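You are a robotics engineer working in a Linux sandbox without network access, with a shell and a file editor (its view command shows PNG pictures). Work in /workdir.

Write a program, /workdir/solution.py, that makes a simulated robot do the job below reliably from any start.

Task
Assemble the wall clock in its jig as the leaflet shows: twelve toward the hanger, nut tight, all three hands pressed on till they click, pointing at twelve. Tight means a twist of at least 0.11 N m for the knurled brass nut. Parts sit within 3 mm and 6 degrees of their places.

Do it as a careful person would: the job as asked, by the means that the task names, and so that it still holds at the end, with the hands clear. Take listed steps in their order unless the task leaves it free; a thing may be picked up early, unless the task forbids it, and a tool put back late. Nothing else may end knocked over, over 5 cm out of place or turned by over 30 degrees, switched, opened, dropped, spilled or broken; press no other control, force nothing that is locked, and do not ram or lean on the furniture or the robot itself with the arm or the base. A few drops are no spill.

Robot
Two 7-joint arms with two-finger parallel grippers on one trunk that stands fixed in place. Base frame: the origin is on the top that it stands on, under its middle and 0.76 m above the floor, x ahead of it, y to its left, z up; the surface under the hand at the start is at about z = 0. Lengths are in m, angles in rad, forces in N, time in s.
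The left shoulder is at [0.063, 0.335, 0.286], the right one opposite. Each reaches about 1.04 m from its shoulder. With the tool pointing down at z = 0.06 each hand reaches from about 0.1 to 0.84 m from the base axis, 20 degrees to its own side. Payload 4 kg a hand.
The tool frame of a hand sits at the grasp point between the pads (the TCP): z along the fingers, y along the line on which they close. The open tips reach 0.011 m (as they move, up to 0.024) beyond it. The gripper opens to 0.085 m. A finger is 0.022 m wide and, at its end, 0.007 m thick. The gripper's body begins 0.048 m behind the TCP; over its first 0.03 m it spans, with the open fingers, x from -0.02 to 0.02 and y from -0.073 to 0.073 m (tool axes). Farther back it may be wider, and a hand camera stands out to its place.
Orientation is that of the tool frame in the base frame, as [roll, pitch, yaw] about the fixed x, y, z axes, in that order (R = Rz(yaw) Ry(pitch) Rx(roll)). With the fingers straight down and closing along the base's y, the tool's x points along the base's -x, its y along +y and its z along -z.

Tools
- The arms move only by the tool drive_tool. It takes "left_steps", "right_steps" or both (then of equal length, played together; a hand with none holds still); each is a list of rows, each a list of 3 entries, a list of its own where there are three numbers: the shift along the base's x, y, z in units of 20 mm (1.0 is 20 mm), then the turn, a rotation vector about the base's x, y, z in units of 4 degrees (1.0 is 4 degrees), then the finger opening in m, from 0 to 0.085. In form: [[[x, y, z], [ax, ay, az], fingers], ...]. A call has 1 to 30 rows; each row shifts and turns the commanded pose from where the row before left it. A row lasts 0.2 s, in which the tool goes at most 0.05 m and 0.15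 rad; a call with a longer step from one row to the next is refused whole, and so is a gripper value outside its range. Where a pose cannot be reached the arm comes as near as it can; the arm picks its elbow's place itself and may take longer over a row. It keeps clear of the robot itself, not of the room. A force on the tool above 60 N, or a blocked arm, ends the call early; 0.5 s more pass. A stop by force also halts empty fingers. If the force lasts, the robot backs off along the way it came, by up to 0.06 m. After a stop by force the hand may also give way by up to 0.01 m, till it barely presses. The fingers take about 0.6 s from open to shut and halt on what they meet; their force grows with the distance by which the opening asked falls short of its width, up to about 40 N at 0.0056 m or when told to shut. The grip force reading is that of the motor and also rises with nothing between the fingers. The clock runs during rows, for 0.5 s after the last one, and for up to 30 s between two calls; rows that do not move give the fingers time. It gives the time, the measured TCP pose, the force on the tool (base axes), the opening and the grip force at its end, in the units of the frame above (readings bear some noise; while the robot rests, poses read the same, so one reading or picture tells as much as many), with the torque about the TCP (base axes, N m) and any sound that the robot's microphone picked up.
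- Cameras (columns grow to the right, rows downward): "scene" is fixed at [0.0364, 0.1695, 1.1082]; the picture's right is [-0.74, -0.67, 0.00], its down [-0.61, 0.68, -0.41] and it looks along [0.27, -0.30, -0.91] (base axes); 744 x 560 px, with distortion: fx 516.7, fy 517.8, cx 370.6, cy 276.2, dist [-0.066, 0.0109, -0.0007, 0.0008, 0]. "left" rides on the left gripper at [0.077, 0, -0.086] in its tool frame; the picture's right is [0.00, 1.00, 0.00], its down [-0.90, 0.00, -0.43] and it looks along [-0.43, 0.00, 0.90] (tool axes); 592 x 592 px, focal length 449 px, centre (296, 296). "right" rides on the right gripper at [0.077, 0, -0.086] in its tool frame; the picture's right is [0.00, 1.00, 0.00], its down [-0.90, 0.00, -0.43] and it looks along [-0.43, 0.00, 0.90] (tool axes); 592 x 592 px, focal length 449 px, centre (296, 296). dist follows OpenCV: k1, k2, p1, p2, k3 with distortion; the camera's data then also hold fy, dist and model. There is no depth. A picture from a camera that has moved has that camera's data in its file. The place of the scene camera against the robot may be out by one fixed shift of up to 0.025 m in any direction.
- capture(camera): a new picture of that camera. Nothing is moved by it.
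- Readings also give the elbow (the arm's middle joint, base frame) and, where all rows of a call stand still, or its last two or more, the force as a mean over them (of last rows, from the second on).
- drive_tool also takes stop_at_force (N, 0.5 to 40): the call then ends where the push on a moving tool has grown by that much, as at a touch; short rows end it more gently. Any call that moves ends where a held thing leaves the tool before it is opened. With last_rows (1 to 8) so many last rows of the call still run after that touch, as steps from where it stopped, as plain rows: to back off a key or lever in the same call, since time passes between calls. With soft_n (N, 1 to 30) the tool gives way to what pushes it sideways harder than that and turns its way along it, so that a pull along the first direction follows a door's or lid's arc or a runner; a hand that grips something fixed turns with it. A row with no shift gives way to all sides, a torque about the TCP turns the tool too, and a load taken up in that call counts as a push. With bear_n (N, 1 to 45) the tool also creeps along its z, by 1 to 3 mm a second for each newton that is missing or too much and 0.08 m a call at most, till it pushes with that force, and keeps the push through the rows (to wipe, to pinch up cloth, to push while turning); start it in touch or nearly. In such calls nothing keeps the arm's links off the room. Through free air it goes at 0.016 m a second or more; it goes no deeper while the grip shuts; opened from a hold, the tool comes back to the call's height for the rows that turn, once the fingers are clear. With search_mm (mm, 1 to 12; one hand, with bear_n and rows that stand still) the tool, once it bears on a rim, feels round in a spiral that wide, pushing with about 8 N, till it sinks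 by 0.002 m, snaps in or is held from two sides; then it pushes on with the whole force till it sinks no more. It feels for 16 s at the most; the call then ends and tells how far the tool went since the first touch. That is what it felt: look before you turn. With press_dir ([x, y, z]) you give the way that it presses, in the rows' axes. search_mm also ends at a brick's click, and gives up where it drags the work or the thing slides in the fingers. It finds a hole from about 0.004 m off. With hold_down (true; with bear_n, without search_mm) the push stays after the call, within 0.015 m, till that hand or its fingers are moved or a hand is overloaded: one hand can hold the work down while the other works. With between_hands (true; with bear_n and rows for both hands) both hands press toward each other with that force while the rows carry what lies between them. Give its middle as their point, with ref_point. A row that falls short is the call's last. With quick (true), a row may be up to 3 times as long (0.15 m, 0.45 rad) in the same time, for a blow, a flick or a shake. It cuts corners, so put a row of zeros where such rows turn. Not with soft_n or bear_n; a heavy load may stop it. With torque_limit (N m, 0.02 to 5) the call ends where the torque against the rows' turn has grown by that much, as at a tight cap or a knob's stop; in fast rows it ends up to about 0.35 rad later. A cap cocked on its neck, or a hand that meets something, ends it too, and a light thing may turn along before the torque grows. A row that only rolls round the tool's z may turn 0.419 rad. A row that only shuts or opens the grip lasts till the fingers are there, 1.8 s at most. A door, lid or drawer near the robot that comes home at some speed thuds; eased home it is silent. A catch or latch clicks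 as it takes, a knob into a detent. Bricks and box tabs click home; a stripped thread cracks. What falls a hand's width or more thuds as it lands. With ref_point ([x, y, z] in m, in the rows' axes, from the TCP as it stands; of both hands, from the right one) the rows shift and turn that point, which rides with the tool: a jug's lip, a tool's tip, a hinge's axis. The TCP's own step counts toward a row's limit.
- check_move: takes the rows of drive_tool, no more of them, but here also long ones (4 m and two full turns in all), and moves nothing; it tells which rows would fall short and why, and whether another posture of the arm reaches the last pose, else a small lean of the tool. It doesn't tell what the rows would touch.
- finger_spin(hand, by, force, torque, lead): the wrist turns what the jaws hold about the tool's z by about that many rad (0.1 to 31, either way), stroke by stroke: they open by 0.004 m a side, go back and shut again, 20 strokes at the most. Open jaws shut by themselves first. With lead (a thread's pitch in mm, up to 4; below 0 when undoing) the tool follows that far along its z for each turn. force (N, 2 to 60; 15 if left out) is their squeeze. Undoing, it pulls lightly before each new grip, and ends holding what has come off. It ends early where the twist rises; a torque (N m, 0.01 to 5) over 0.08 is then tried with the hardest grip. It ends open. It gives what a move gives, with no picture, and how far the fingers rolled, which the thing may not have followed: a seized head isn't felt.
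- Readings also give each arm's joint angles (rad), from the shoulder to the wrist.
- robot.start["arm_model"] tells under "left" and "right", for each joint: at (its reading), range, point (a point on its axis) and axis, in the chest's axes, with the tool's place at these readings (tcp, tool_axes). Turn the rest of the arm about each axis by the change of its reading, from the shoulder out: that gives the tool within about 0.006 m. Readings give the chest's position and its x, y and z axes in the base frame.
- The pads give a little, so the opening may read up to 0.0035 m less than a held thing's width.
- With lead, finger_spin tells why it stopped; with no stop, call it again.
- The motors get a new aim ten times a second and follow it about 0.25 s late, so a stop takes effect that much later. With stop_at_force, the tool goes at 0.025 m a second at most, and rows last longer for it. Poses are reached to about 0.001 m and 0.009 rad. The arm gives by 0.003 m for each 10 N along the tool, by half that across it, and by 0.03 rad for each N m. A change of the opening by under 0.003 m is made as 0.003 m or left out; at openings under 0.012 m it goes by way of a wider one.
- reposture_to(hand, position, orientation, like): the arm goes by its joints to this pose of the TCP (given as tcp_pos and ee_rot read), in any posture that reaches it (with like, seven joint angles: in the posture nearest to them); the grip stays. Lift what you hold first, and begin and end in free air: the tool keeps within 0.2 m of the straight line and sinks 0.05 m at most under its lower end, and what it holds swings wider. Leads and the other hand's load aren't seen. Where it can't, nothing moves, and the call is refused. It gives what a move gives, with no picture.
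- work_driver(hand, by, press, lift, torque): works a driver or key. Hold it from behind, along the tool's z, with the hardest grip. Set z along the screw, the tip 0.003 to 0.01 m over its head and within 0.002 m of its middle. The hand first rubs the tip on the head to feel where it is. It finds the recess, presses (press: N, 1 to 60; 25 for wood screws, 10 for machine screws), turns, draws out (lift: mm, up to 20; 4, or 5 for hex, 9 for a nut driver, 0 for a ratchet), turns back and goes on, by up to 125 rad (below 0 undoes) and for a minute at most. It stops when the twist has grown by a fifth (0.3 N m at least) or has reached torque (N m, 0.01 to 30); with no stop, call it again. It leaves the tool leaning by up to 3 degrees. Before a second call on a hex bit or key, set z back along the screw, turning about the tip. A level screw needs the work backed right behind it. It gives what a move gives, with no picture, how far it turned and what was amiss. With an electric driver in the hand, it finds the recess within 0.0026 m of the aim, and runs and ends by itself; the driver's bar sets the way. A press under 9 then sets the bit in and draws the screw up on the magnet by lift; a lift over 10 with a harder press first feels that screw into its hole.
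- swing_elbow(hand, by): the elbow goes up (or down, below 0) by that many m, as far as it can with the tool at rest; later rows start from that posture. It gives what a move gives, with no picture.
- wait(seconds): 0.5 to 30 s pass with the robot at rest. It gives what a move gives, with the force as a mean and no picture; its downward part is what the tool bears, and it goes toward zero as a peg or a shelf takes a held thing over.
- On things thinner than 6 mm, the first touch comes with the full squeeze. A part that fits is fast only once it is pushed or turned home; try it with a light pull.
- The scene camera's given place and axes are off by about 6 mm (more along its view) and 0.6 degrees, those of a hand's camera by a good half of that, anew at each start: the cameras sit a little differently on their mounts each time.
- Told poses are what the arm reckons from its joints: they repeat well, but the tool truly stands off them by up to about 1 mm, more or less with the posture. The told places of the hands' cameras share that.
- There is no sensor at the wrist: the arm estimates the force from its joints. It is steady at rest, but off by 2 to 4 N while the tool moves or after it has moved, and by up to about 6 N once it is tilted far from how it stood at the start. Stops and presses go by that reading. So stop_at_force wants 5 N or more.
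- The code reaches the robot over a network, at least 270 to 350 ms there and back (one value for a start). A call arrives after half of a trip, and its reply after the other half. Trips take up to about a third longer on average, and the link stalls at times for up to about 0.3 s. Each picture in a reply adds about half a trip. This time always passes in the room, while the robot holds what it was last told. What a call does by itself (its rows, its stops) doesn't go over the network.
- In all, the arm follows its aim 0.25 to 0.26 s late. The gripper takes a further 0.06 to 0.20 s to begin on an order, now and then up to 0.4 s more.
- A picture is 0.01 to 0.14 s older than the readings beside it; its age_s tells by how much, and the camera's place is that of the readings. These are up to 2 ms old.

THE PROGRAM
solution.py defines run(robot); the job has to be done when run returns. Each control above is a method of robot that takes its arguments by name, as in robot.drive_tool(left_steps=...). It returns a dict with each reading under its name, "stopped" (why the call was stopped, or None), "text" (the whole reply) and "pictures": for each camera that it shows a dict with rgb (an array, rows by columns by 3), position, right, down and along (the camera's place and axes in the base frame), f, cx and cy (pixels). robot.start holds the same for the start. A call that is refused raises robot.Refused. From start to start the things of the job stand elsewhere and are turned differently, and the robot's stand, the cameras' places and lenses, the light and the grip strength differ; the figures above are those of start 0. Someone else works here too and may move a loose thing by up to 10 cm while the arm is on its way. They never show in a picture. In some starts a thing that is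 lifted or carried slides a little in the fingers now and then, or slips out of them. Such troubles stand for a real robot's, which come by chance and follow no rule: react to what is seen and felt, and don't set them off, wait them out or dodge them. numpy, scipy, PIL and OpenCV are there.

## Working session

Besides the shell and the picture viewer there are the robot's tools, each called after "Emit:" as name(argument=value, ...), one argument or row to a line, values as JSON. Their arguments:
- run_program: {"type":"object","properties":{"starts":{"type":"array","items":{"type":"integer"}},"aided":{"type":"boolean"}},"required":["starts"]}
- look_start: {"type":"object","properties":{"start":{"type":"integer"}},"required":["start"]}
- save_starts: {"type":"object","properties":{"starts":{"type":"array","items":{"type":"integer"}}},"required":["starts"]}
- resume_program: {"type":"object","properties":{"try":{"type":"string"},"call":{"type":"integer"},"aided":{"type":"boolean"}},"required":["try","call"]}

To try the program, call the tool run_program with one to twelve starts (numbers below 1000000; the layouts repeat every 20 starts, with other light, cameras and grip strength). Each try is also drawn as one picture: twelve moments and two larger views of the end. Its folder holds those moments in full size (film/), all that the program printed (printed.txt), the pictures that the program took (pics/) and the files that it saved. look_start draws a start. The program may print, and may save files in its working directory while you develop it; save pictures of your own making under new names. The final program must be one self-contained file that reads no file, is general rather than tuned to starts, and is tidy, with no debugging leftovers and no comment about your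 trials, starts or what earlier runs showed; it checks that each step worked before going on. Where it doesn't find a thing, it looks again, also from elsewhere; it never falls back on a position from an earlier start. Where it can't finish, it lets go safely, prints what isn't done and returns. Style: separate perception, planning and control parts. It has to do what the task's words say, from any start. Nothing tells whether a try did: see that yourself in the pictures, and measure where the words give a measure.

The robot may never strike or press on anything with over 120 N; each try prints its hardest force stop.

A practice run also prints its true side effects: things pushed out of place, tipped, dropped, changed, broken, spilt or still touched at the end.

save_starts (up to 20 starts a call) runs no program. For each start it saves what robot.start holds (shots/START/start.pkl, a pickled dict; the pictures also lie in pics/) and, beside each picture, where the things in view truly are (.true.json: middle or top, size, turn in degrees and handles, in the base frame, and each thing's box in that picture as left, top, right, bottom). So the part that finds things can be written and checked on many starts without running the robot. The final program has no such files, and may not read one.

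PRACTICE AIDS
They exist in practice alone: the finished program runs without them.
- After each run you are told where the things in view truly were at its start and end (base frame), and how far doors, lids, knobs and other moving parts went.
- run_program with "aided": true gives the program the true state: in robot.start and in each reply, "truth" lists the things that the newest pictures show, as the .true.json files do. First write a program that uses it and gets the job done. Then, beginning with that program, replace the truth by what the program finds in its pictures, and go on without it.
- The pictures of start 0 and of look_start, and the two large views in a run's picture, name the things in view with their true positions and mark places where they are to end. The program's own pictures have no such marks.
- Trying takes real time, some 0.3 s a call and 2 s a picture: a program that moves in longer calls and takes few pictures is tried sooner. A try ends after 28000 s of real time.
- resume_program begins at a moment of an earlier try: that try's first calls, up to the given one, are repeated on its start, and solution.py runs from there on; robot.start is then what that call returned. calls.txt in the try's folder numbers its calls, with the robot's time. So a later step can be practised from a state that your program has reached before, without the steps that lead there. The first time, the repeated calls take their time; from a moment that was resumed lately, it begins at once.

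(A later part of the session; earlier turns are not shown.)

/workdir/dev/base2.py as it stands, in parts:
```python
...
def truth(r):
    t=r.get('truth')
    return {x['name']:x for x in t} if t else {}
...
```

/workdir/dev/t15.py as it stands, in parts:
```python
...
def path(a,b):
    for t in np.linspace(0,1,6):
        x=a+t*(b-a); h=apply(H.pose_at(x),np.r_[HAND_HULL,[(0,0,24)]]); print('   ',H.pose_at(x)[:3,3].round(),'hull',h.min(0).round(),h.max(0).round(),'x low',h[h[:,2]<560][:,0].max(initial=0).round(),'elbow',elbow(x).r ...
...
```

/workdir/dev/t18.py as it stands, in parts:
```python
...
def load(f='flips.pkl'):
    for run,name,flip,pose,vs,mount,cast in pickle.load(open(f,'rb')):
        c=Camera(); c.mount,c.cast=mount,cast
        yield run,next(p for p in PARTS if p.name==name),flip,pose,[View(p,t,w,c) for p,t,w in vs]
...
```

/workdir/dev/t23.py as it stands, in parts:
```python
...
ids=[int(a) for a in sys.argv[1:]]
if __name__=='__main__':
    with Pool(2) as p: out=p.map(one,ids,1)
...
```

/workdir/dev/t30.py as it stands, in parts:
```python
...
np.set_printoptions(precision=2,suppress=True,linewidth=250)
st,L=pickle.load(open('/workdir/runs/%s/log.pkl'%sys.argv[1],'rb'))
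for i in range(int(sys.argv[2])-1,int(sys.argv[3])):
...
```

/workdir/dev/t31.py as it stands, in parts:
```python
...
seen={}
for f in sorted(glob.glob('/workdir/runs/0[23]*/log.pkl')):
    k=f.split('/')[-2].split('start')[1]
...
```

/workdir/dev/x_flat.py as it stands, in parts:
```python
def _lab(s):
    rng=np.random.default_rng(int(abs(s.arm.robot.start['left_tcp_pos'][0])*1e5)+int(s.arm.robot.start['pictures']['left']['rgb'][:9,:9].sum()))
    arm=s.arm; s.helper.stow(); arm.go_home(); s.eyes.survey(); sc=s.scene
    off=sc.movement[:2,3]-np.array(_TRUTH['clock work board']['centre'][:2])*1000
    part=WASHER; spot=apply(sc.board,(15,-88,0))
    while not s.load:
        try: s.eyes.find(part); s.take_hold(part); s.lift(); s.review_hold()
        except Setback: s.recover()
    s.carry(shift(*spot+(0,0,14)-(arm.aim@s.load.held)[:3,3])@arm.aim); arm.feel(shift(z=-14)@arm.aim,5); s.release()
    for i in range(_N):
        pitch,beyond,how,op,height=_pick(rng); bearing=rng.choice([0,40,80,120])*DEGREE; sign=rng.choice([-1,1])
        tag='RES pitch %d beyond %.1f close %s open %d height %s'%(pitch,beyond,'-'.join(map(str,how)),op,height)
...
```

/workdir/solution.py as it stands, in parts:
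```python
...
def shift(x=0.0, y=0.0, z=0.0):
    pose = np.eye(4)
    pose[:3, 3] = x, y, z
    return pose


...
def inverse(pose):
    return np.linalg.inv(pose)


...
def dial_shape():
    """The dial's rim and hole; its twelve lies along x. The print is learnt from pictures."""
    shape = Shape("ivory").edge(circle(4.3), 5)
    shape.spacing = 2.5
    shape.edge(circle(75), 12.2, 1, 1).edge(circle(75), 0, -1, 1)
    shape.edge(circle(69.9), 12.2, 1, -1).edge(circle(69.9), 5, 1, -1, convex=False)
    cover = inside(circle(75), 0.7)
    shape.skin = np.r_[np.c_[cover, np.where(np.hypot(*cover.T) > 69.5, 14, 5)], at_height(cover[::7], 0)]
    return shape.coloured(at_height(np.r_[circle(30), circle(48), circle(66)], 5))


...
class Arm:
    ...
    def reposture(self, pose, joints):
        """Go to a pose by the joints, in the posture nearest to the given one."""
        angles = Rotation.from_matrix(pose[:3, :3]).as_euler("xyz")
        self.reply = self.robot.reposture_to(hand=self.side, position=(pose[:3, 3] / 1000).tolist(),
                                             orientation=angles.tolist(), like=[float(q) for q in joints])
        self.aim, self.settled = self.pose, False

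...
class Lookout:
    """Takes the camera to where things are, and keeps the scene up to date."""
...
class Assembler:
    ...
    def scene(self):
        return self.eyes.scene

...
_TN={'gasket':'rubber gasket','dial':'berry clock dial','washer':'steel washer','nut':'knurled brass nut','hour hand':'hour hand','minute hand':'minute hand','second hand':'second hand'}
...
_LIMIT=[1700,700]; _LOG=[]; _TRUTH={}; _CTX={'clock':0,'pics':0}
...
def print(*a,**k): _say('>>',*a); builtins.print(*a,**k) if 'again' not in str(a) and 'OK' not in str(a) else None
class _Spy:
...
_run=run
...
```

View /workdir/view/a.png

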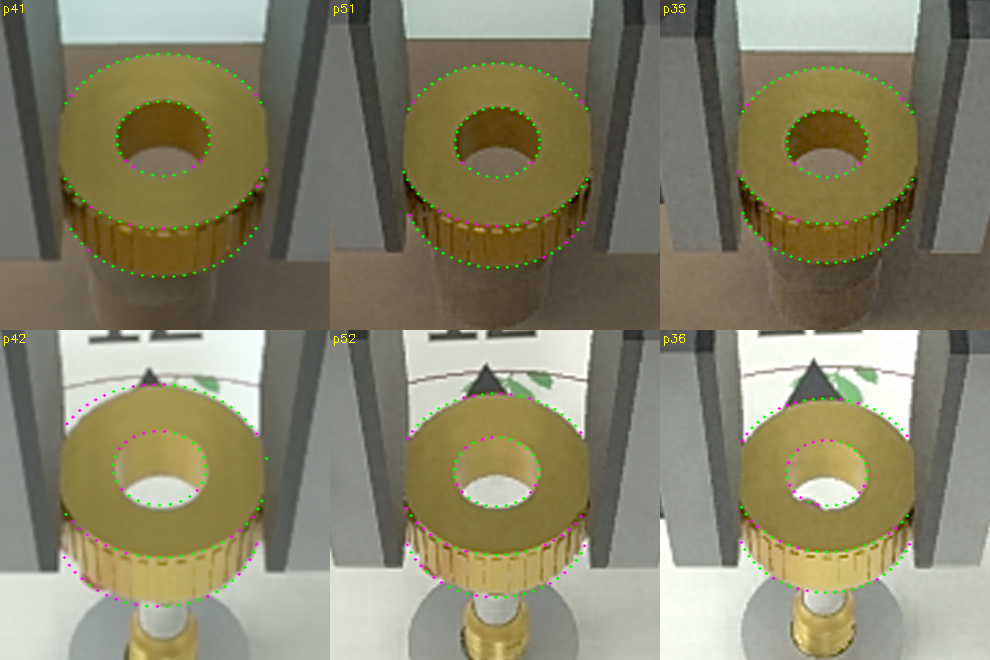

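```bash
cd /workdir/dev; nproc; free -g | head -2; cat > mkheld.py <<'E'
import sys,os,pickle,glob,types,numpy as np,cv2,io,contextlib
from multiprocessing import Pool
cv2.setNumThreads(1)
class End(BaseException): pass
class Fake:
    class Refused(Exception): pass
    def __init__(s,d): s.start,s.log=pickle.load(open(d+'/log.pkl','rb')); s.i=0; s.truth={}; s.start['pictures']={}
    def __getattr__(s,n):
        def f(**kw):
            if s.i>=len(s.log) or s.log[s.i][0]!=n: raise End('%d %s'%(s.i,n))
            r=dict(s.log[s.i][2]); s.i+=1; s.raw=r['pictures'] or getattr(s,'raw',None)
            r['pictures']={k:dict(v,rgb=cv2.imdecode(v['rgb'],1)) for k,v in r['pictures'].items()}
            for t in r.get('truth') or []: s.truth[t['name']]=t
            return r
        return f
def job(d):
    name=os.path.basename(d); out='/workdir/dev/held/%s.pkl'%name
    if os.path.exists(out): return
    os.makedirs('/tmp/rp/'+name,exist_ok=True); os.chdir('/tmp/rp/'+name)
    S=types.ModuleType('S'); sys.modules['S']=S; exec(compile(open(d+'/solution.py').read(),'sol','exec'),S.__dict__)
    R=Fake(d); rec=[]; old=S.Lookout.check_held; S._LIMIT[:]=[1e9,1e9]
    def ch(s,part,held):
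        r=old(s,part,held); p=R.raw['left']; told=S.shift(*1000*np.array(p['position'])); told[:3,:3]=S.Rotation.from_matrix(np.c_[p['right'],p['down'],p['along']]).as_matrix()
        sh=s.shapes[part]
        rec.append(dict(run=name,call=R.i,part=part.name,held=held,result=r,pic=p,tool=S.shift(z=s.arm.datum)@told@S.inverse(S.CAMERA_MOUNT),width=s.arm.width,mount=s.camera.mount,cast=s.camera.cast,dial=s.scene.poses.get(S.DIAL),truth=R.truth.get(S._TN[part.name]),edges=sh.edges if part is S.DIAL else None,mov=s.scene.movement,tb=R.truth.get('clock work board')))
        return r
    S.Lookout.check_held=ch
    try:
        with contextlib.redirect_stdout(io.StringIO()): S._run(S._Spy(R))
    except End as e: print(name,'diverged',e,len(R.log))
    except Exception as e: print(name,repr(e))
    pickle.dump(rec,open(out,'wb'))
if __name__=='__main__':
    os.makedirs('/workdir/dev/held',exist_ok=True)
    ds=sorted(d for p in sys.argv[1:] for d in glob.glob('/workdir/runs/%s'%p) if os.path.exists(d+'/log.pkl'))
    with Pool(os.cpu_count(),maxtasksperchild=1) as P: P.map(job,ds,1)
E
for d in ../runs/0{22,24,35,39,40,43}_*; do echo -n "${d#../runs/}:$(grep -c '] *held' $d/dbg.txt 2>/dev/null) "; done; echo; grep -h "] *held" ../runs/0{22,24,35,39,40}_*/dbg.txt | cut -c1-130 | sed 's/^\[[^]]*\] *//' | sort | grep -v "held dial" | head -100
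```

```text
2
               total        used        free      shared  buff/cache   available
Mem:               3           0           3           0           0           3
022_start200: 022_start201: 022_start202: 022_start203: 022_start204: 022_start205: 022_start206: 022_start207: 022_start208: 022_start209: 022_start210: 022_start211: 024_start312:1 024_start313:4 024_start314:2 024_start315:1 024_start316:2 024_start317:6 024_start318:3 024_start319:2 024_start320:3 024_start321:1 024_start322:2 024_start323:4 035_start700:7 035_start701:3 035_start702:2 035_start703:1 035_start704:2 035_start705:6 035_start706:1 035_start707:2 035_start708:2 035_start709:6 035_start710:22 035_start711:3 039_start509:2 039_start800:2 039_start801:5 039_start802:2 039_start803:1 039_start804:1 039_start805:0 039_start806:4 039_start807:0 039_start808:1 039_start809:5 039_start810:5 040_start811:5 040_start812:2 040_start813:3 040_start814:6 040_start815:1 040_start816:0 040_start817:4 040_start818:4 040_start819:3 040_start820:3 040_start821:5 040_start822:4 043_start811:11 043_start830:4 043_start831:9 043_start832:6 043_start833:3 043_start834:11 043_start835:0 043_start836:0 043_start837:2 043_start838:1 
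held gasket [ 0.4 -0.1  0.2] [ 2.3 -0.3 -0.1]  TRUE [306.  -5.] z60 h0 t3
held gasket [ 0.4 -0.7  0.2] [-0.1 -0.  -0.1] 
held gasket [ 0.5 -0.5 -0. ] [ 2.5 -0.4 -0.1]  TRUE [307.  -5.] z61 h1 t3
held gasket [-0.1  0.  -0.1] [-0.1  2.6 -0.1] 
held gasket [-0.1 -0.2 -0. ] [ 2.4 -0.1  0. ] 
held gasket [-0.1 -0.8  0.1] [ 3.1 -0.3 -0.1]  TRUE [307.  -6.] z61 h0 t4
held gasket [-0.2  0.5 -0.2] [-2.2 -0.4  0.1]  TRUE [307.  -5.] z62 h0 t3
held gasket [-0.2 -0.8 -0.1] [ 4.  -0.6 -0.1] 
held gasket [-0.3  0.3 -0. ] [-2.6 -0.2 -0. ]  TRUE [307.  -5.] z62 h0 t3
held gasket [-0.3  0.7 -0.1] [-2.5 -0.2 -0. ]  TRUE [357.  -5.] z62 h0 t3
held gasket [-0.3 -0.5  0. ] [ 2.9 -0.7 -0.1]  TRUE [307.  -5.] z61 h0 t3
held gasket [-0.4 -0.1  0.2] [ 2.2 -0.6 -0.3] 
held gasket [-0.4 -0.2 -0. ] [ 2.1 -0.3 -0. ] 
held gasket [-0.4 -0.2 -0.1] [ 2.2 -0.8  0. ] 
held gasket [-0.4 -0.4  0. ] [ 3.  -0.7 -0.1] 
held gasket [-0.5  0.  -0.6] [ 0.2 -1.5 -0. ]  TRUE [305. 131.] z101 h0 t1
held gasket [-0.6  0.2  0.1] [ 2.4 -0.7 -0. ]  TRUE [306.  -5.] z62 h0 t3
held gasket [-0.6 -0.3 -0.1] [ 2.8 -0.8  0. ]  TRUE [307.  -5.] z61 h0 t4
held gasket [-0.7  0.  -0.3] [-2.6 -0.3  0. ]  TRUE [357. -55.] z63 h0 t3
held gasket [-0.7 -0.6 -0.1] [ 2.  -0.4 -0.1] 
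held gasket [-0.7 -0.6 -0.2] [ 3.7 -0.3  0. ] 
held gasket [-0.8 -0.3 -0.1] [ 1.3 -0.6 -0.1]  TRUE [357.  -6.] z62 h0 t2
held gasket [-1.  -0.1 -0.1] [ 3.1 -0.7 -0.1]  TRUE [357. -56.] z61 h0 t4
held gasket [-1.1  0.  -0.3] [ 0.2 -1.9  0.1] 
held hour hand [ 0.  -0.5  0.1] [-0.1  0.7 -1.6] 
held hour hand [-0.4 -0.6 -0. ] [-0.6  0.7 -0.5] 
held hour hand [-0.5  0.1 -0.1] [ 1.8  0.4 -0.3] 
held hour hand [-0.6  0.1 -0.1] [ 0.7  0.5 -1.3]  TRUE [243.5  -5.3] z63 h1 t1
held hour hand [-0.6  0.2 -0. ] [-0.2  1.1  1.6] 
held hour hand [-0.6 -0.5 -0. ] [ 0.3  0.8 -0.3]  TRUE [193.5  -5. ] z63 h0 t1
held hour hand [-0.7  0.3 -0.1] [ 1.   0.4 -0.1]  TRUE [193.5  -5. ] z64 h0 t2
held hour hand [-0.7  0.5 -0.1] [ 0.5  0.5 -0.3]  TRUE [243.5  -5. ] z63 h0 t0
held hour hand [-0.7 -0.4 -0.1] [-0.5  0.7 -0.5] 
held hour hand [-0.8 -0.  -0. ] [-0.1  2.5 -0. ]  TRUE [253.5 128.7] z98 h1 t4
held hour hand [-0.9 -0.2 -0.1] [ 1.6  0.  -0.1]  TRUE [193.5  -6. ] z63 h0 t4
held hour hand [0.8 0.2 0.3] [-0.5  1.8  0.3] 
held minute hand [ 0.  -0.   0.1] [ 0.1  3.2 -0. ]  TRUE [254.  129.5] z95 h-1 t3
held minute hand [ 0.1 -0.1  0.1] [-0.1  2.4 -0. ]  TRUE [255.  79.] z97 h0 t3
held minute hand [ 0.1 -0.1  0.2] [0.  5.1 0.1]  TRUE [255. 130.] z93 h0 t5
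held minute hand [-0.1 -0.4  0.1] [ 1.3 -0.9 -1.5]  TRUE [229.   10.5] z40 h3 t5
held minute hand [-0.3 -0.5  0.1] [ 1.1 -1.3 -1.4]  TRUE [234. -38.] z41 h2 t4
held minute hand [-0.5  0.7  0.1] [0.  0.3 0.3]  TRUE [243. -69.] z61 h0 t0
held minute hand [-0.7 -0.2  0. ] [-0.3  0.5 -0.2] 
held minute hand [-0.7 -0.6 -0. ] [-0.1  0.8 -0.1] 
held minute hand [-0.8 -0.1  0. ] [-0.1  0.9 -0.7] 
held minute hand [-1.  -0.2  0.2] [-0.3 -0.2 -0.6] 
held minute hand [-1.4  0.1 -0.2] [-1.1  4.   0.4] 
held minute hand [0.4 1.3 0.1] [ 1.7 -0.   0.3] 
held nut [ 0.2  0.  -0. ] [-0.3  2.6 -0.2] 
held nut [ 0.2  0.  -0.1] [-0.2  2.2 -0. ] 
held nut [ 0.2  0.  -0.1] [-0.2  2.5 -0. ] 
held nut [ 0.2  0.  -0.1] [-0.3  2.6 -0. ] 
held nut [ 0.2  0.  -0.1] [-0.4  2.9 -0. ] 
held nut [ 0.2  0.1 -0. ] [-1.2  2.  -0.1] 
held nut [ 0.2  0.1 -0.1] [-0.3  2.6 -0. ] 
held nut [ 0.2 -0.  -0.1] [ 0.3  2.3 -0.2] 
held nut [ 0.2 -0.  -0.1] [-0.   2.3 -0. ] 
held nut [ 0.3 -0.  -0. ] [ 0.1  3.1 -0. ] 
held nut [ 0.6 -0.5 -0.1] [-0.1 -1.5  0. ] 
held nut [ 0.7  0.3 -0.1] [-2.6 -1.1  0.1] 
held nut [ 0.9 -0.3 -0.1] [-0.4 -1.   0.1] 
held nut [ 1.  -0.3 -0.1] [-0.3 -0.7  0.1] 
held nut [-0.1 -0.7  0.1] [ 1.3 -0.4  0. ] 
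held nut [-0.2 -0.3 -0.2] [-1.5 -1.   0.7] 
held nut [-0.7  0.3  0.1] [ 0.7 -0.2 -0. ]  TRUE [ 307. -133.] z62 h0 t1
held nut [-0.9  0.2 -0.1] [-0.2 -0.3  0. ]  TRUE [ 357. -132.] z63 h0 t0
held nut [-1.   0.1 -0.1] [-0.3 -0.3  0. ]  TRUE [306. 131.] z99 h0 t1
held nut [-1.5 -0.5 -0.3] [ 0.  -0.8 -0. ] 
held nut [-3.2 -0.1 -0.6] [  0.  -18.8  -0. ] 
held nut [-4.3  0.1  0.3] [ -1.3 -20.5   0.1] 
held nut [0.8 0.1 0. ] [-1.7 -0.1  0.1] 
held nut [0.9 0.1 0.3] [-0.   0.2 -0. ] 
held nut [1.6 0.2 0.5] [-1.   1.9  0. ]  TRUE [254. 130.] z95 h0 t1
held second hand [ 0.  -0.   0.1] [0.2 4.6 0.1] 
held second hand [ 0.1 -0.   0.1] [-0.1  3.6 -0. ]  TRUE [255.5 129.5] z98 h1 t0
held second hand [ 0.4 -0.7  0.1] [ 0.1 -0.9  0.3] 
held second hand [ 1.  -0.1  0.2] [-0.3  3.6 -0.1]  TRUE [303.5  79. ] z99 h0 t1
held second hand [ 5.6 -0.   0.9] [0.1 3.  0.2] 
held second hand [-0.1 -0.7 -0. ] [ 0.3 -1.6 -0. ]  TRUE [ 192.5 -132. ] z63 h0 t0
held second hand [-0.6  0.7  0. ] [-0.4  0.2  0.5]  TRUE [ 242.5 -132. ] z62 h0 t0
held second hand [-0.9  0.  -0.1] [ 0.1 -1.   0.6]  TRUE [281.6 -56. ] z43 h-4 t2
held second hand [-0.9  0.2 -0.1] [ 0.  -0.1  0. ]  TRUE [ 243.5 -231. ] z62 h0 t0
held second hand [0.1 0.3 0.1] [-0.3  4.   0.2] 
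held second hand [0.2 0.1 0.1] [0.6 3.9 0.1]  TRUE [304.5  81. ] z98 h0 t0
held washer [ 0.  -0.6  0.1] [ 2.8 -0.1 -0.4]  TRUE [307. -71.] z60 h0 t5
held washer [ 0.2 -0.  -0.2] [ 0.8 -2.8 -0.1] 
held washer [-0.1 -0.6  0.1] [ 2.3 -0.2 -0.1] 
held washer [-0.3 -0.3  0.1] [ 2.6  0.  -0.2]  TRUE [357. -71.] z61 h0 t4
held washer [-0.3 -0.4  0. ] [ 2.  -0.1 -0.3] 
held washer [-0.5  0.3  0.1] [-2.3 -0.6  0.4]  TRUE [ 357. -169.] z60 h0 t3
held washer [-0.5 -0.3  0. ] [ 1.7 -0.6 -0.1] 
held washer [-0.5 -0.4  0. ] [ 1.5 -0.6 -0.2]  TRUE [307. -70.] z61 h0 t2
held washer [-0.5 -0.4  0. ] [ 2.5 -0.4 -0.2]  TRUE [307. -71.] z61 h0 t4
held washer [-0.5 -0.7  0. ] [ 2.2 -0.2 -0.3] 
held washer [-0.6  0.1  0. ] [-2.4 -0.2  0.2]  TRUE [ 357. -119.] z60 h0 t3
held washer [-0.6  0.1  0. ] [-2.9 -0.6  0.4]  TRUE [ 357. -119.] z60 h0 t4
held washer [-0.6  0.2  0.1] [-2.5  0.1  0.2]  TRUE [307. -70.] z60 h0 t4
held washer [-0.6  0.3  0. ] [-1.8 -0.1  0.1]  TRUE [307. -70.] z62 h0 t3
held washer [-0.6 -0.6  0. ] [ 3.  -0.7 -0.4] 
held washer [-0.7  0.5  0. ] [-0.3 -0.1  0. ]  TRUE [307. -70.] z61 h0 t1grep: ../runs/022_*/dbg.txt: No such file or directory
```

```bash
cd /workdir; wc -l src/*.py; cat src/f_job.py
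```

```text
   77 src/a_head.py
  237 src/b_things.py
  367 src/c_perception.py
  422 src/d_planning.py
  190 src/e_control.py
  652 src/f_job.py
 1945 total
# ======================================================================================
# The job: looking, handling, and the leaflet's steps with their checks
# ======================================================================================

SEEN = 0.27                 # the match from which a thing counts as seen
BORNE_OUT = 0.2             # the same, where touch has told already where it is
NUT_TORQUE = 0.2            # N m; more than is asked, as the wrist's reading of it is rough
SNUG_TORQUE = 0.15          # N m; what a long turn stops at, so that the fingers don't slide round the nut
SHORT_TURN = 0.6
AIM_OFFSETS = [(0, 0), (0, 0), (0.7, 0), (-0.7, 0), (0, 0.7), (0, -0.7), (1.5, 0), (-1.5, 0),
               (0.8, 1.2), (-0.8, -1.2), (-0.8, 1.2), (0.8, -1.2), (2.4, 0), (-2.4, 0)]


class Lookout:
    """Takes the camera to where things are, and keeps the scene up to date."""

    def __init__(self, arm):
        self.arm = arm
        self.camera = Camera()
        self.scene = None
        self.shapes = {part: part.shape for part in PARTS}
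        self.views = []         # those in which a part was last found

    def look(self):
        return self.arm.photograph(self.camera, self.scene and self.scene.poses.get(DIAL))

    def travel(self, goal, opening):
        """Move the empty hand, well clear of everything."""
        points = np.r_[gripper_points(self.arm.opening), gripper_points(opening)]
        route = plan_route(self.arm.aim, goal, points, self.scene.relief(), 16)
        if route[0][2, 3] > self.arm.aim[2, 3] + 3:
            self.arm.follow(route[:1], 30)
        self.arm.opening = opening
        self.arm.follow(route, 36)

    def look_at(self, target, height, bearing=0.0, slant=14.0):
        goal = viewpoint(self.camera, np.array(target), height, bearing * DEGREE, slant * DEGREE)
        goal = self.scene.intrusion(goal) @ goal
        rise = self.scene.relief().overlap(apply(goal, gripper_points(FULL_OPENING)), 16) + 12
        self.travel(drawn_within_reach(shift(z=max(rise, 0)) @ goal), FULL_OPENING)
        return self.look()

    def survey(self):
        """Find the jig and the parts, and calibrate the camera and the tool's height on the way."""
        self.scene = scene = Scene(self.find_jig())
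        scene.poses = {part: scene.board @ shift(*part.peg) for part in PARTS}
        self.touch_board()
        views = self.calibrate()
        self.arm.ease()
        self.measure_movement()
        dial = scan(DIAL.shape, views[0], scene.poses[DIAL][:3, 3], 20, [np.eye(4)], 0.8, 1)[0]
        dial = fit(DIAL.shape, dial, views, (2, 2, 2, 1, 1), 1.5).pose
        mark = twelve_mark_shape()
        twelve = fit(mark, turned_to_match(mark, dial, views[:2]), views, (0.01, 0.01, 0.01, 0.01, 5))
        if twelve.score < SEEN:
            raise Trouble("the dial's twelve was not found")
        scene.poses[DIAL] = twelve.pose
        self.shapes[DIAL] = printed_dial(views[0], twelve.pose)
        self.camera.cast = colour_cast(views[0], twelve.pose)
        views = [views[0], self.look_at(apply(scene.board, (0, -190, 10)), 260)]
        scene.board = level(fit(board_shape(), scene.movement, views, (0.3, 0.3, 0.1, 0.01, 2), 6).pose)
        scene.poses.update({part: scene.board @ shift(*part.peg) for part in PARTS if part is not DIAL})

    def find_jig(self):
        for x, y in [(0, 0), (0, -150), (0, 150), (90, 0), (-70, 0)]:
            if x or y:
                self.arm.follow([shift(x, y) @ self.arm.HOME], 36)
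            view = self.look()
            movement = locate_movement(view, (view.pose[0, 3] + 100, view.pose[1, 3], BOARD_TOP))
            if movement.score > 0.4:
                return shift(z=BOARD_TOP - movement.pose[2, 3]) @ level(movement.pose)
        raise Trouble("the movement was not found")

    def follow_jig(self):
        """Look whether the board has been moved, with all that is on it; returns whether it has."""
        scene, seat = self.scene, self.scene.seat(DIAL)[:3, 3]
        views = [self.look_at(seat, 330)]
        found = recognise(DIAL, views, seat, 110, False)
        if found.score < SEEN or tilt(found.pose) > 4 * DEGREE or abs(found.pose[2, 3] - seat[2]) > 4:
            found = locate_movement(views[0], scene.movement[:3, 3])    # as the dial is not on the shaft
        if found.score < SEEN or np.linalg.norm(found.pose[:2, 3] - seat[:2]) < 3:
            return False
        views.append(self.look_at(apply(scene.board, (0, -190, 10)), 330))
        moved = shift(*found.pose[:2, 3] - seat[:2]) @ scene.board
        board = best_of([fit(board_shape(), moved @ turn(z=angle * DEGREE), views, (0.5, 0.5, 0.1, 0.01, 2), 6)
                         for angle in range(-30, 31, 2)])
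        if board.score < max(match(board_shape(), scene.board, views, 2), BORNE_OUT):
            return False
        scene.move_all(shift(z=BOARD_TOP - board.pose[2, 3]) @ level(board.pose) @ inverse(level(scene.board)))
        self.measure_shaft()
        return True

    def touch_board(self):
        """Feel the board's top beside the jig with the shut fingers, as the datum for all heights."""
        touch = tool_pose(apply(self.scene.board, (10, -80, finger_reach(0))), 0)
        self.travel(shift(z=30) @ touch, 0)
        for start, stride in [(10, 3), (4, 1)]:
            self.arm.follow([shift(z=start) @ touch], 10)
            short = self.arm.feel(shift(z=-12) @ touch, 5, stride)
            if short < 1:
                raise Trouble("the board is not where it was seen")
            self.arm.set_datum(12 - short)
        self.arm.follow([shift(z=30) @ touch], 10)

    def calibrate(self):
        """Look at the dial from several sides till the views agree; returns them."""
        for _ in range(3):
            dial = next(self.candidates(DIAL, self.scene.poses[DIAL][:3, 3], 0.4), None)
            if dial is None:
                raise Trouble("the dial was not found")
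            face = shift(*dial.pose[:3, 3]) @ shift(z=5)
            self.scene.poses[DIAL] = level(dial.pose)
            views = [self.look_at(face[:3, 3], *stance) for stance in
                     [(230, 10, 11), (165, 15, 4), (165, 0, 24), (165, 60, 22), (165, 110, 8), (230, 130, 20)]]
            face, disagreement = calibrate(self.camera, views, face)
            if disagreement < 0.2:
                self.scene.poses[DIAL] = face @ shift(z=-5)
                return views
            self.camera.mount = CAMERA_MOUNT
        raise Trouble("the camera could not be calibrated")

    def measure_movement(self):
        """Place the shaft and the hanger exactly; their known height settles the camera's."""
        scene, shape = self.scene, movement_shape(body=False)
        target = apply(scene.movement, (8, 0, 25))
        views = [self.look_at(target, 140, *stance) for stance in [(90, 27), (45, 0), (0, 27)]]
        guesses = [shift(*guess[:2, 3], BOARD_TOP + z) @ turn(z=heading(scene.movement))
                   for guess in scan(movement_shape(body=True), views[1], scene.movement[:3, 3], 20,
                                     [turn(z=heading(scene.movement))], 0.8, 1) for z in range(-12, 13, 3)]
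        found = best_of([fit(shape, guess, views, (5, 5, 3, 0.01, 3)) for guess in guesses])
        if found.score < SEEN:
            raise Trouble("the shaft was not found")
        correction = shift(z=BOARD_TOP - found.pose[2, 3])
        self.camera.mount = inverse(correction) @ self.camera.mount
        scene.poses[DIAL] = correction @ scene.poses[DIAL]
        scene.board = scene.movement = correction @ level(found.pose)

    def measure_shaft(self):
        """Look at the shaft from two sides and place it anew: the movement has some play in the jig."""
        scene, above = self.scene, self.scene.stack_height()
        views = [self.look_at(apply(scene.movement, (0, 0, 35)), 125, bearing, 30) for bearing in (90, 0)]
        if above < HOUR.seat + HOUR.height + 1:
            shape = shaft_shape(above)
            found = best_of([fit(shape, scene.movement @ shift(x, y), views, (1.5, 1.5, 0.3, 0.01, 0.01), 0.8)
                             for x, y in itertools.product((-1.6, -0.8, 0, 0.8, 1.6), repeat=2)])
            if found.score > BORNE_OUT:
                scene.movement = shift(*(found.pose - scene.movement)[:2, 3]) @ scene.movement
        if scene.mounted(DIAL):
            dial, shape = scene.poses[DIAL], self.shapes[DIAL]
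            found = best_of([fit(shape, dial @ turn(z=a * DEGREE), views, (1, 1, 1, 2, 3)) for a in (0, -4, 4, -8, 8)])
            if found.score < SEEN + 0.1:
                found = best_of([found, fit(shape, turned_to_match(shape, dial, views), views, (1, 1, 1, 2, 3))])
            if found.score > SEEN:
                scene.poses[DIAL] = found.pose
        return views

    def identify(self, part, views, centre, radius, thorough):
        found = recognise(part, views, np.array(centre), radius, thorough)
        if self.shapes[part] is part.shape:
            return found
        shape = self.shapes[part]
        return fit(shape, turned_to_match(shape, found.pose, views), views, (3, 3, 3, 3, 3))

    def confirm(self, part, pose, views):
        """The best fit of a part about where it is believed to be."""
        guesses = [pose @ shift(*s) for s in [(0, 0, 0), (0, 0, 2.5), (0, 0, -2.5), (2, 0, 0), (-2, 0, 0)]]
        if part is NUT:
            guesses += [pose @ shift(z=z) for z in (-5, 5)]
        if part.kind == "hand":
            guesses += [pose @ turn(0, 6 * DEGREE, a * DEGREE) for a in range(-15, 16, 5)]
        play = (2, 2, 0.7, 2, 6) if len(views) == 1 else (2, 2, 2, 4, 6)
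        return best_of([fit(self.shapes[part], guess, views, play, 2.5) for guess in guesses])

    def rested(self, part, found):
        """A sighting of a loose part, set onto what is under it; one that is far off that is less likely."""
        if self.scene.on_shaft(found.pose):
            return found
        sinkage = self.scene.relief(without=part).sinkage(part, found.pose)
        pose = shift(z=sinkage) @ found.pose if abs(sinkage) < 3 else found.pose
        return Sighting(pose, found.score if abs(sinkage) < 5 else 0.7 * found.score)

    def inspect(self, part, place):
        """Look closely at a place from three sides; gives the part's likeliest pose there, and the views."""
        height = 260 if part is DIAL else 170
        views = [self.look_at(place, height, *stance) for stance in [(150, 24), (60, 24), (0, 9)]]
        return self.rested(part, self.identify(part, views, place, 45 if part.kind == "hand" else 20, True)), views

    def candidates(self, part, near, least):
        """Sightings that may be the part, from round a place and then from further and further off."""
        scene = self.scene
        spots = apply(scene.board, [(x, y, 10) for x in (0, -120, 100) for y in range(-300, 301, 150)])
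        spots = sorted(spots, key=lambda spot: np.linalg.norm(spot - near))
        for bearing, spot in [(0, near), (90, near), (170, near), *itertools.product([0], spots)]:
            self.arm.ease()
            view = self.look_at((*spot[:2], BOARD_TOP + 10), 330 if part is DIAL else 260, bearing)
            sightings = [self.identify(part, [view], centre, radius, False)
                         for centre, radius in search_areas(scene, part, spot, bearing * DEGREE)]
            sightings.sort(key=lambda sighting: -sighting.score)
            yield from (sighting for sighting in sightings[:2] if sighting.score > least)

    def search(self, part):
        """Look for a lost part; gives it, and the views that show it."""
        tried, findings = [], []
        for candidate in self.candidates(part, self.scene.last_seen[part], BORNE_OUT):
            place = part.middle(candidate.pose)
            if all(np.linalg.norm((place - other)[:2]) > 15 for other in tried):
                tried.append(place)
                findings.append(self.inspect(part, place))
                if findings[-1][0].score > SEEN or len(tried) == 10:
                    break
        found, views = max(findings, key=lambda finding: finding[0].score, default=(best_of([]), []))
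        if found.score < BORNE_OUT:
            raise Trouble(f"the {part.name} was not found")
        return found, views

    def find(self, part):
        """Bring a part's pose in the scene up to date."""
        scene = self.scene
        if part in scene.poses:
            pose = scene.poses[part]
            if scene.mounted(part):
                views, least = self.measure_shaft(), BORNE_OUT
            else:
                views, least = [self.look_at(part.middle(pose), 230 if part is DIAL else 150)], SEEN + 0.1
            found = self.confirm(part, pose, views)
            if found.score > least:
                found = self.rested(part, found) if part in scene.last_seen else found
                scene.poses[part], self.views = found.pose, views
                return
            if self.follow_jig():
                self.find(part)
                return
            scene.lose(part, part.middle(pose))
        found, self.views = self.search(part)
        scene.poses[part] = found.pose

    def still_there(self, part):
        """Refine the pose of the part just found with one more view; returns whether that bears it out.

        Where the part has been found again just where it was missed, it is the view that is poor.
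        """
        scene = self.scene
        pose, view = scene.poses[part], self.look()
        found = self.confirm(part, pose, [*self.views, view])
        least = 0.1 if scene.mounted(part) else BORNE_OUT
        if np.linalg.norm((found.pose - pose)[:3, 3]) < 3 and match(self.shapes[part], found.pose, [view]) > least:
            scene.poses[part] = found.pose
        elif np.linalg.norm(part.middle(pose) - scene.last_seen.get(part, np.inf)) > 2:
            scene.lose(part, part.middle(pose))
        return part in scene.poses

    def check_held(self, part, held):
        """Where a held part is in the tool's frame now: it may have slid in the fingers."""
        view, shape = self.look(), self.shapes[part]
        found = fit(shape, view.tool @ held, [view], (1.0, 1.0, 0.4, 2.5, 4), 1.5)
        slides = [nudged(held, np.r_[x, 0, 0, 0, pitch * DEGREE, 0])
                  for x in (-7, -3.5, 0, 3.5, 7) for pitch in (-16, 0, 16)]
        if part is DIAL:
            tips = shift(z=finger_reach(part.width))
            slides += [tips @ turn(x=roll * DEGREE) @ inverse(tips) @ held for roll in (-16, -8, 8, 16)]
        slid = best_of([fit(shape, view.tool @ slide, [view], (3, 1.0, 1.5, 8, 4)) for slide in slides])
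        if slid.score > 1.5 * found.score + 0.03:
            found = slid
        return inverse(view.tool) @ found.pose if found.score > BORNE_OUT else held


@dataclass
< truncated lines 276-296 >
...]
        self.done = []

    @property
    def scene(self):
        return self.eyes.scene

    def assemble(self):
        self.helper.stow()
        self.arm.go_home()
        self.eyes.survey()
        for part in PARTS:
            self.fit_part(part)
            self.done.append(part)

    def fit_part(self, part):
        """Look where the part is and take the next step from there, till it is seen to be fitted."""
        upset = False
        for _ in range(30):
            try:
                if upset:
                    self.recover()
                    self.eyes.follow_jig()
                upset = False
                self.arm.ease()
                self.eyes.find(part)
                self.listen(part)
                step = self.next_step(part)
                if step is None:
                    return
                step(part)
            except Setback as setback:
                print(f"{part.name}: {setback}; trying again")
                upset = True
        raise Trouble(f"the {part.name} could not be fitted")

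    def listen(self, part):
        """A hand is fast from when it clicks till it pops loose; returns whether the part is fast."""
        sounds, self.arm.sounds = self.arm.sounds, []
        if sounds and part.kind == "hand":
            (self.scene.fastened.discard if sounds[-1] == "pop" else self.scene.fastened.add)(part)
        return part in self.scene.fastened

    def next_step(self, part):
        """What is to be done next with a part, or None. What is fast is never lifted, as the clock would come too."""
        scene, fastened = self.scene, part in self.scene.fastened
        needs_fastening = part is NUT or part.kind == "hand"
        if not scene.mounted(part) or not fastened and scene.rise(part) > (part.slack if needs_fastening else 2.5):
            return self.bring
        seated = scene.rise(part) < 1.5
        if part is NUT and not seated:
            return self.tighten_nut
        if abs(scene.twist(DIAL if part is NUT else part)) > (3.5 if fastened else 2.5) * DEGREE:
            return self.straighten_dial if part is NUT else self.straighten
        if needs_fastening and not (fastened and seated):
            return self.tighten_nut if part is NUT else self.press_hand
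        return None

    # ---- Handling

    def holding(self):
        return self.load is not None and self.arm.width > max(self.load.width - 2.5, 1.0)

    def require_hold(self):
        if not self.holding():
            raise Setback("it left the fingers")

    def drag_clear(self, part, tool, way):
        """Press on a part with the shut fingers and slide it along."""
        arm, scene = self.arm, self.scene
        self.eyes.travel(shift(z=20) @ tool, 0)
        arm.feel(shift(z=-4) @ tool, 5)
        scene.lose(part, part.middle(scene.poses[part]) + way)
        arm.wipe(way, 8)
        arm.go_home()
        self.failed_grasps.clear()

    def take_hold(self, part):
        """Close the fingers on a part, after a last look from just over it."""
        arm, scene = self.arm, self.scene
        pose = scene.poses[part]
        grasp = plan_grasp(scene, part, pose, self.failed_grasps)
        if (grasp is None or len(self.failed_grasps) > 1) and part is not DIAL and not scene.mounted(part):
            drag = plan_drag(scene, part, pose)
            if drag:
                self.drag_clear(part, *drag)
                raise Setback("it had to be drawn into the open")
        if grasp is None:
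            scene.lose(part, part.middle(pose))
            raise Setback("it lies where the fingers can't get at it")
        over = grasp.tool @ shift(z=-part.height - 14)
        self.eyes.travel(over, grasp.opening)
        if not arm.at_ease:
            arm.go_home()
            self.eyes.travel(over, grasp.opening)
        if not self.eyes.still_there(part):
            raise Setback("it is no longer where it was")
        self.failed_grasps.append(grasp.tool)
        grasp.tool = shift(*apply(scene.poses[part], grasp.site) - apply(pose, grasp.site)) @ grasp.tool
        arm.follow([grasp.tool @ shift(z=-part.height - 7)], 8)
        if arm.feel(grasp.tool, 5) > grasp.spare + 1:
            raise Setback("the fingers met something")
        grasp.tool = arm.pose
        if grasp.by_touch:
            arm.feel(shift(z=-3) @ arm.aim, 5, 1.0)
            arm.drive([np.r_[-UP, 0, 0, 0]])
        arm.grip(part.width - 4 if part is GASKET and not grasp.by_faces else 0)
        if not max(grasp.width - 3.5, 0.6) < arm.width < grasp.width + 3.5:
            raise Setback("the fingers missed it")
        self.load = Load(part, gripped(grasp, scene.poses.pop(part)), arm.width)

    def clearance(self):
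        """How far the fingers and the held part are above all that is under them."""
        return -self.scene.relief().overlap(apply(self.arm.aim, self.load.points()), 2)

    def lift(self):
        """Draw the held part slowly up off whatever it sits on."""
        self.arm.follow([shift(z=3 - min(self.clearance(), 0)) @ self.arm.aim], 5)
        self.require_hold()

    def carry(self, goal, via=()):
        self.arm.follow(plan_route(self.arm.aim, goal, self.load.points(), self.scene.relief(), 7, via, low=True), 12)
        self.require_hold()

    def review_hold(self):
        """Look at the part in the fingers; returns whether it has slid there.

        One that seems to have slid far is raised to see whether it is caught, and then
        looked at from a place beside, as what lies under it may mislead.
        """
        arm, load, before = self.arm, self.load, self.load.held
        load.held = self.eyes.check_held(load.part, before)
        if np.linalg.norm((load.held - before)[:3, 3]) > 2.5:
            arm.follow([shift(z=10) @ arm.aim], 5)
            self.require_hold()
            load.held = self.eyes.check_held(load.part, load.held)
            if self.clearance() < 2:
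                arm.feel(shift(z=-25) @ arm.aim, 5)
                self.let_go()
                raise Setback("it hung on its peg")
            arm.follow([shift(y=-25) @ arm.aim], 8)
            self.require_hold()
            load.held = self.eyes.check_held(load.part, load.held if load.part is DIAL else before)
        return np.linalg.norm((load.held - before)[:3, 3]) > 1.2

    def bring(self, part):
        """Take a part to the shaft or, where the grip is unfit for that, to the board for a better one."""
        self.scene.fastened.discard(part)
        self.take_hold(part)
        self.lift()
        self.failed_grasps.clear()
        self.review_hold()
        handover = plan_handover(part, self.load.held)
        if handover:
            self.turn_over(handover)
            self.review_hold()
        if self.thread_on():
            self.release()
        else:
            self.set_down()
            if not self.eyes.follow_jig():
                self.eyes.measure_shaft()

    def thread_on(self):
        """Take the held part down over the shaft, feeling round for it; returns whether it went on."""
        arm, scene, load = self.arm, self.scene, self.load
        hover = shift(z=SHAFT_TOP + 6 - load.part.seat)
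        goal = mounting_pose(scene, load.part, load.held)
        if goal is None:
            return False
        self.carry(hover @ goal, lane(scene, load.part, arm.aim[:3, 3]))
        misses = 0
        for _ in range(len(AIM_OFFSETS) + 4):
            if self.review_hold():
                misses = 0
            goal = mounting_pose(scene, load.part, load.held)
            if goal is None or misses == len(AIM_OFFSETS):
                break
            goal = shift(*AIM_OFFSETS[misses]) @ goal
            if np.linalg.norm(step_between(arm.aim, hover @ goal)) > 0.3:
                arm.follow([shift(z=-1.5) @ hover @ goal], 5)
            short = arm.feel(shift(z=0.6) @ goal, 5)
            self.require_hold()
            if short + 0.6 < load.part.slack:
                return True
            arm.follow([hover @ goal], 6)
            self.require_hold()
            misses += 1
        return False

    def turn_over(self, plan):
        """Pass the held hand's blade to the other arm, which rolls it upright, and take its hub back."""
        arm, helper, load = self.arm, self.helper, self.load
        self.carry(plan.offer)
        roll, beside = plan.rolls[0], plan.helping @ shift(z=-70)
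        helper.grip(30)
        helper.take_posture(helper.DRAWN_IN)
        helper.reach(beside, roll)
        try:
            helper.reach(plan.helping, roll)
            helper.grip(0)
            if helper.width < 0.4:
                raise Setback("the other hand missed its blade")
            arm.grip(30)
            arm.follow([arm.aim @ shift(z=-30)], 10)
            helper.roll(plan.rolls[1] - roll)
            roll = plan.rolls[1]
            arm.follow([plan.retake @ shift(z=-30), plan.retake], 10)
            arm.grip(0)
            load.held, load.width = inverse(plan.retake) @ plan.upright, load.part.width
        finally:
            helper.grip(30)
            helper.reach(beside, roll)
            helper.take_posture(helper.DRAWN_IN)
            helper.stow()
        self.require_hold()

    def set_down(self):
        load = self.load
        goal = plan_set_down(self.scene, load.part, load.held, self.arm.aim, load.width + 8)
        if goal is None:
            raise Setback("there is no room to put it down")
        self.carry(shift(z=12) @ goal)
        self.arm.feel(shift(z=0.5) @ goal, 5)
        self.let_go()

    def let_go(self):
        """Release a part that may come to lie in any way."""
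        part = self.load.part
        try:
            self.release()
        finally:
            self.scene.lose(part, part.middle(self.scene.poses[part]))

    def release(self):
        load, self.load = self.load, None
        self.scene.poses[load.part] = self.arm.pose @ load.held
        self.arm.grip(max(load.width + 9, 15))
        self.back_off()

    def back_off(self):
        self.arm.follow([self.arm.aim @ shift(z=-22)], 10)

    def recover(self):
        """After a setback, get the fingers empty and clear, and the arm at ease."""
        arm = self.arm
        if self.holding():
            with suppress(Setback):
                self.lift()
                self.review_hold()
                self.set_down()
        if self.load is not None:
            if arm.width > arm.opening + 0.8:   # it is still there, though not as it was gripped
                arm.feel(shift(z=-arm.aim[2, 3]) @ arm.aim, 5)
            self.scene.lose(self.load.part, self.load.part.middle(arm.pose @ self.load.held))
            self.load = None
        arm.grip(max(arm.width + 6, arm.opening))
        try:
            self.back_off()
            arm.ease()
        except Setback:
            arm.go_home()

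    # ---- Work on the shaft

    def straighten(self, part):
        """Turn the dial or a hand on the shaft till it points at twelve."""
        angle = -self.scene.twist(part)
        if abs(angle) > 20 * DEGREE and part not in self.scene.fastened and self.scene.stack_height() < part.seat + 9:
            return self.bring(part)
        self.take_hold(part)
        self.failed_grasps.clear()
        try:
            self.arm.follow(turning_path(self.scene, self.arm.aim, np.clip(angle, -20 * DEGREE, 20 * DEGREE)), 3)
        finally:
            self.release()

    def straighten_dial(self, nut):
        """Ease the nut and turn the dial under it."""
        self.undo_nut(0.25)
        self.eyes.find(DIAL)
        self.straighten(DIAL)

    def turn_nut(self, angle, torque):
        """Turn the nut from a fresh hold; returns whether it resisted."""
        arm, grip = self.arm, nut_grip(self.scene, angle)
        arm.ease()
        self.eyes.travel(shift(z=30) @ grip, NUT.width + 12)
        if arm.feel(grip, 5) > 4:
            raise Setback("the fingers met something")
        resisted = arm.screw(angle, np.sign(angle) * THREAD_PITCH, torque)
        arm.grip(NUT.width + 12)
        self.back_off()
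        arm.ease()
        return resisted

    def undo_nut(self, turns):
        if all(self.turn_nut(-2 * np.pi * turns, factor * NUT_TORQUE) for factor in (2, 3, 5)):
            raise Trouble("the nut could not be eased")
        self.scene.fastened.discard(NUT)

    def tighten_nut(self, nut):
        """Run the nut down near its seat or, once it is there, screw till it resists three times in a row.

        One that jammed on the way is undone first, and one that doesn't bite is put on anew.
        """
        rise = self.scene.rise(nut)
        if nut in self.scene.fastened:
            self.undo_nut(2)
        seated, stops = rise < 1.5, 0
        to_go = 2 * np.pi * (max(rise, 0) + 1.2 if seated else rise - 0.6) / THREAD_PITCH
        while stops < 3 and (stops or to_go > 0):
            angle = SHORT_TURN if stops else np.clip(to_go - SHORT_TURN * seated, SHORT_TURN, 4 * np.pi)
            resisted = self.turn_nut(angle, NUT_TORQUE if angle < 1 else SNUG_TORQUE)
            stops, to_go = (stops + 1, to_go) if resisted else (0, to_go - angle)
        self.scene.poses[nut] = self.scene.seat(nut)
        if stops == 3:
            self.scene.fastened.add(nut)
            return
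        self.eyes.find(nut)
        if self.scene.rise(nut) > 4.5:
            self.undo_nut(2)
            self.bring(nut)

    def press_hand(self, part):
        """Press on the hub with the fingertips, either side of the shaft, till the hand clicks.

        One that doesn't is put on anew.
        """
        arm, scene = self.arm, self.scene
        top = part.shape.skin[:, 2].max() + (2 if part is SECOND else 0)
        home = tool_pose(apply(scene.seat(part), (0, 0, top + finger_reach(8))), heading(scene.movement))
        self.eyes.travel(shift(z=SHAFT_TOP + 12 - part.seat) @ home, 20)
        arm.grip(0 if part is SECOND else 8)
        arm.feel(home, 5)
        for force in (24, 34):
            arm.feel(shift(z=-force * 0.6) @ home, force, 1.0)
            if self.listen(part):
                break
        arm.grip(13)
        self.back_off()
        if not self.listen(part):
            self.eyes.find(part)
            self.bring(part)

    def withdraw(self):
        """Leave the hand empty, open and well above the work."""
        if self.scene is not None:
            if self.done != PARTS:
                self.recover()
            self.eyes.travel(tool_pose(apply(self.scene.board, (0, 0, 220)), 0), FULL_OPENING)


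def run(robot):
    assembler = Assembler(robot)
    try:
        assembler.assemble()
    except (Trouble, Setback, robot.Refused) as trouble:
        print("Stopped:", trouble)
    try:
        assembler.withdraw()
    except (Setback, robot.Refused) as trouble:
        print("Could not withdraw the hand:", trouble)
    missing = [part.name for part in PARTS if part not in assembler.done]
    print("Not fitted: " + ", ".join(missing) if missing else "The clock is assembled.")
```

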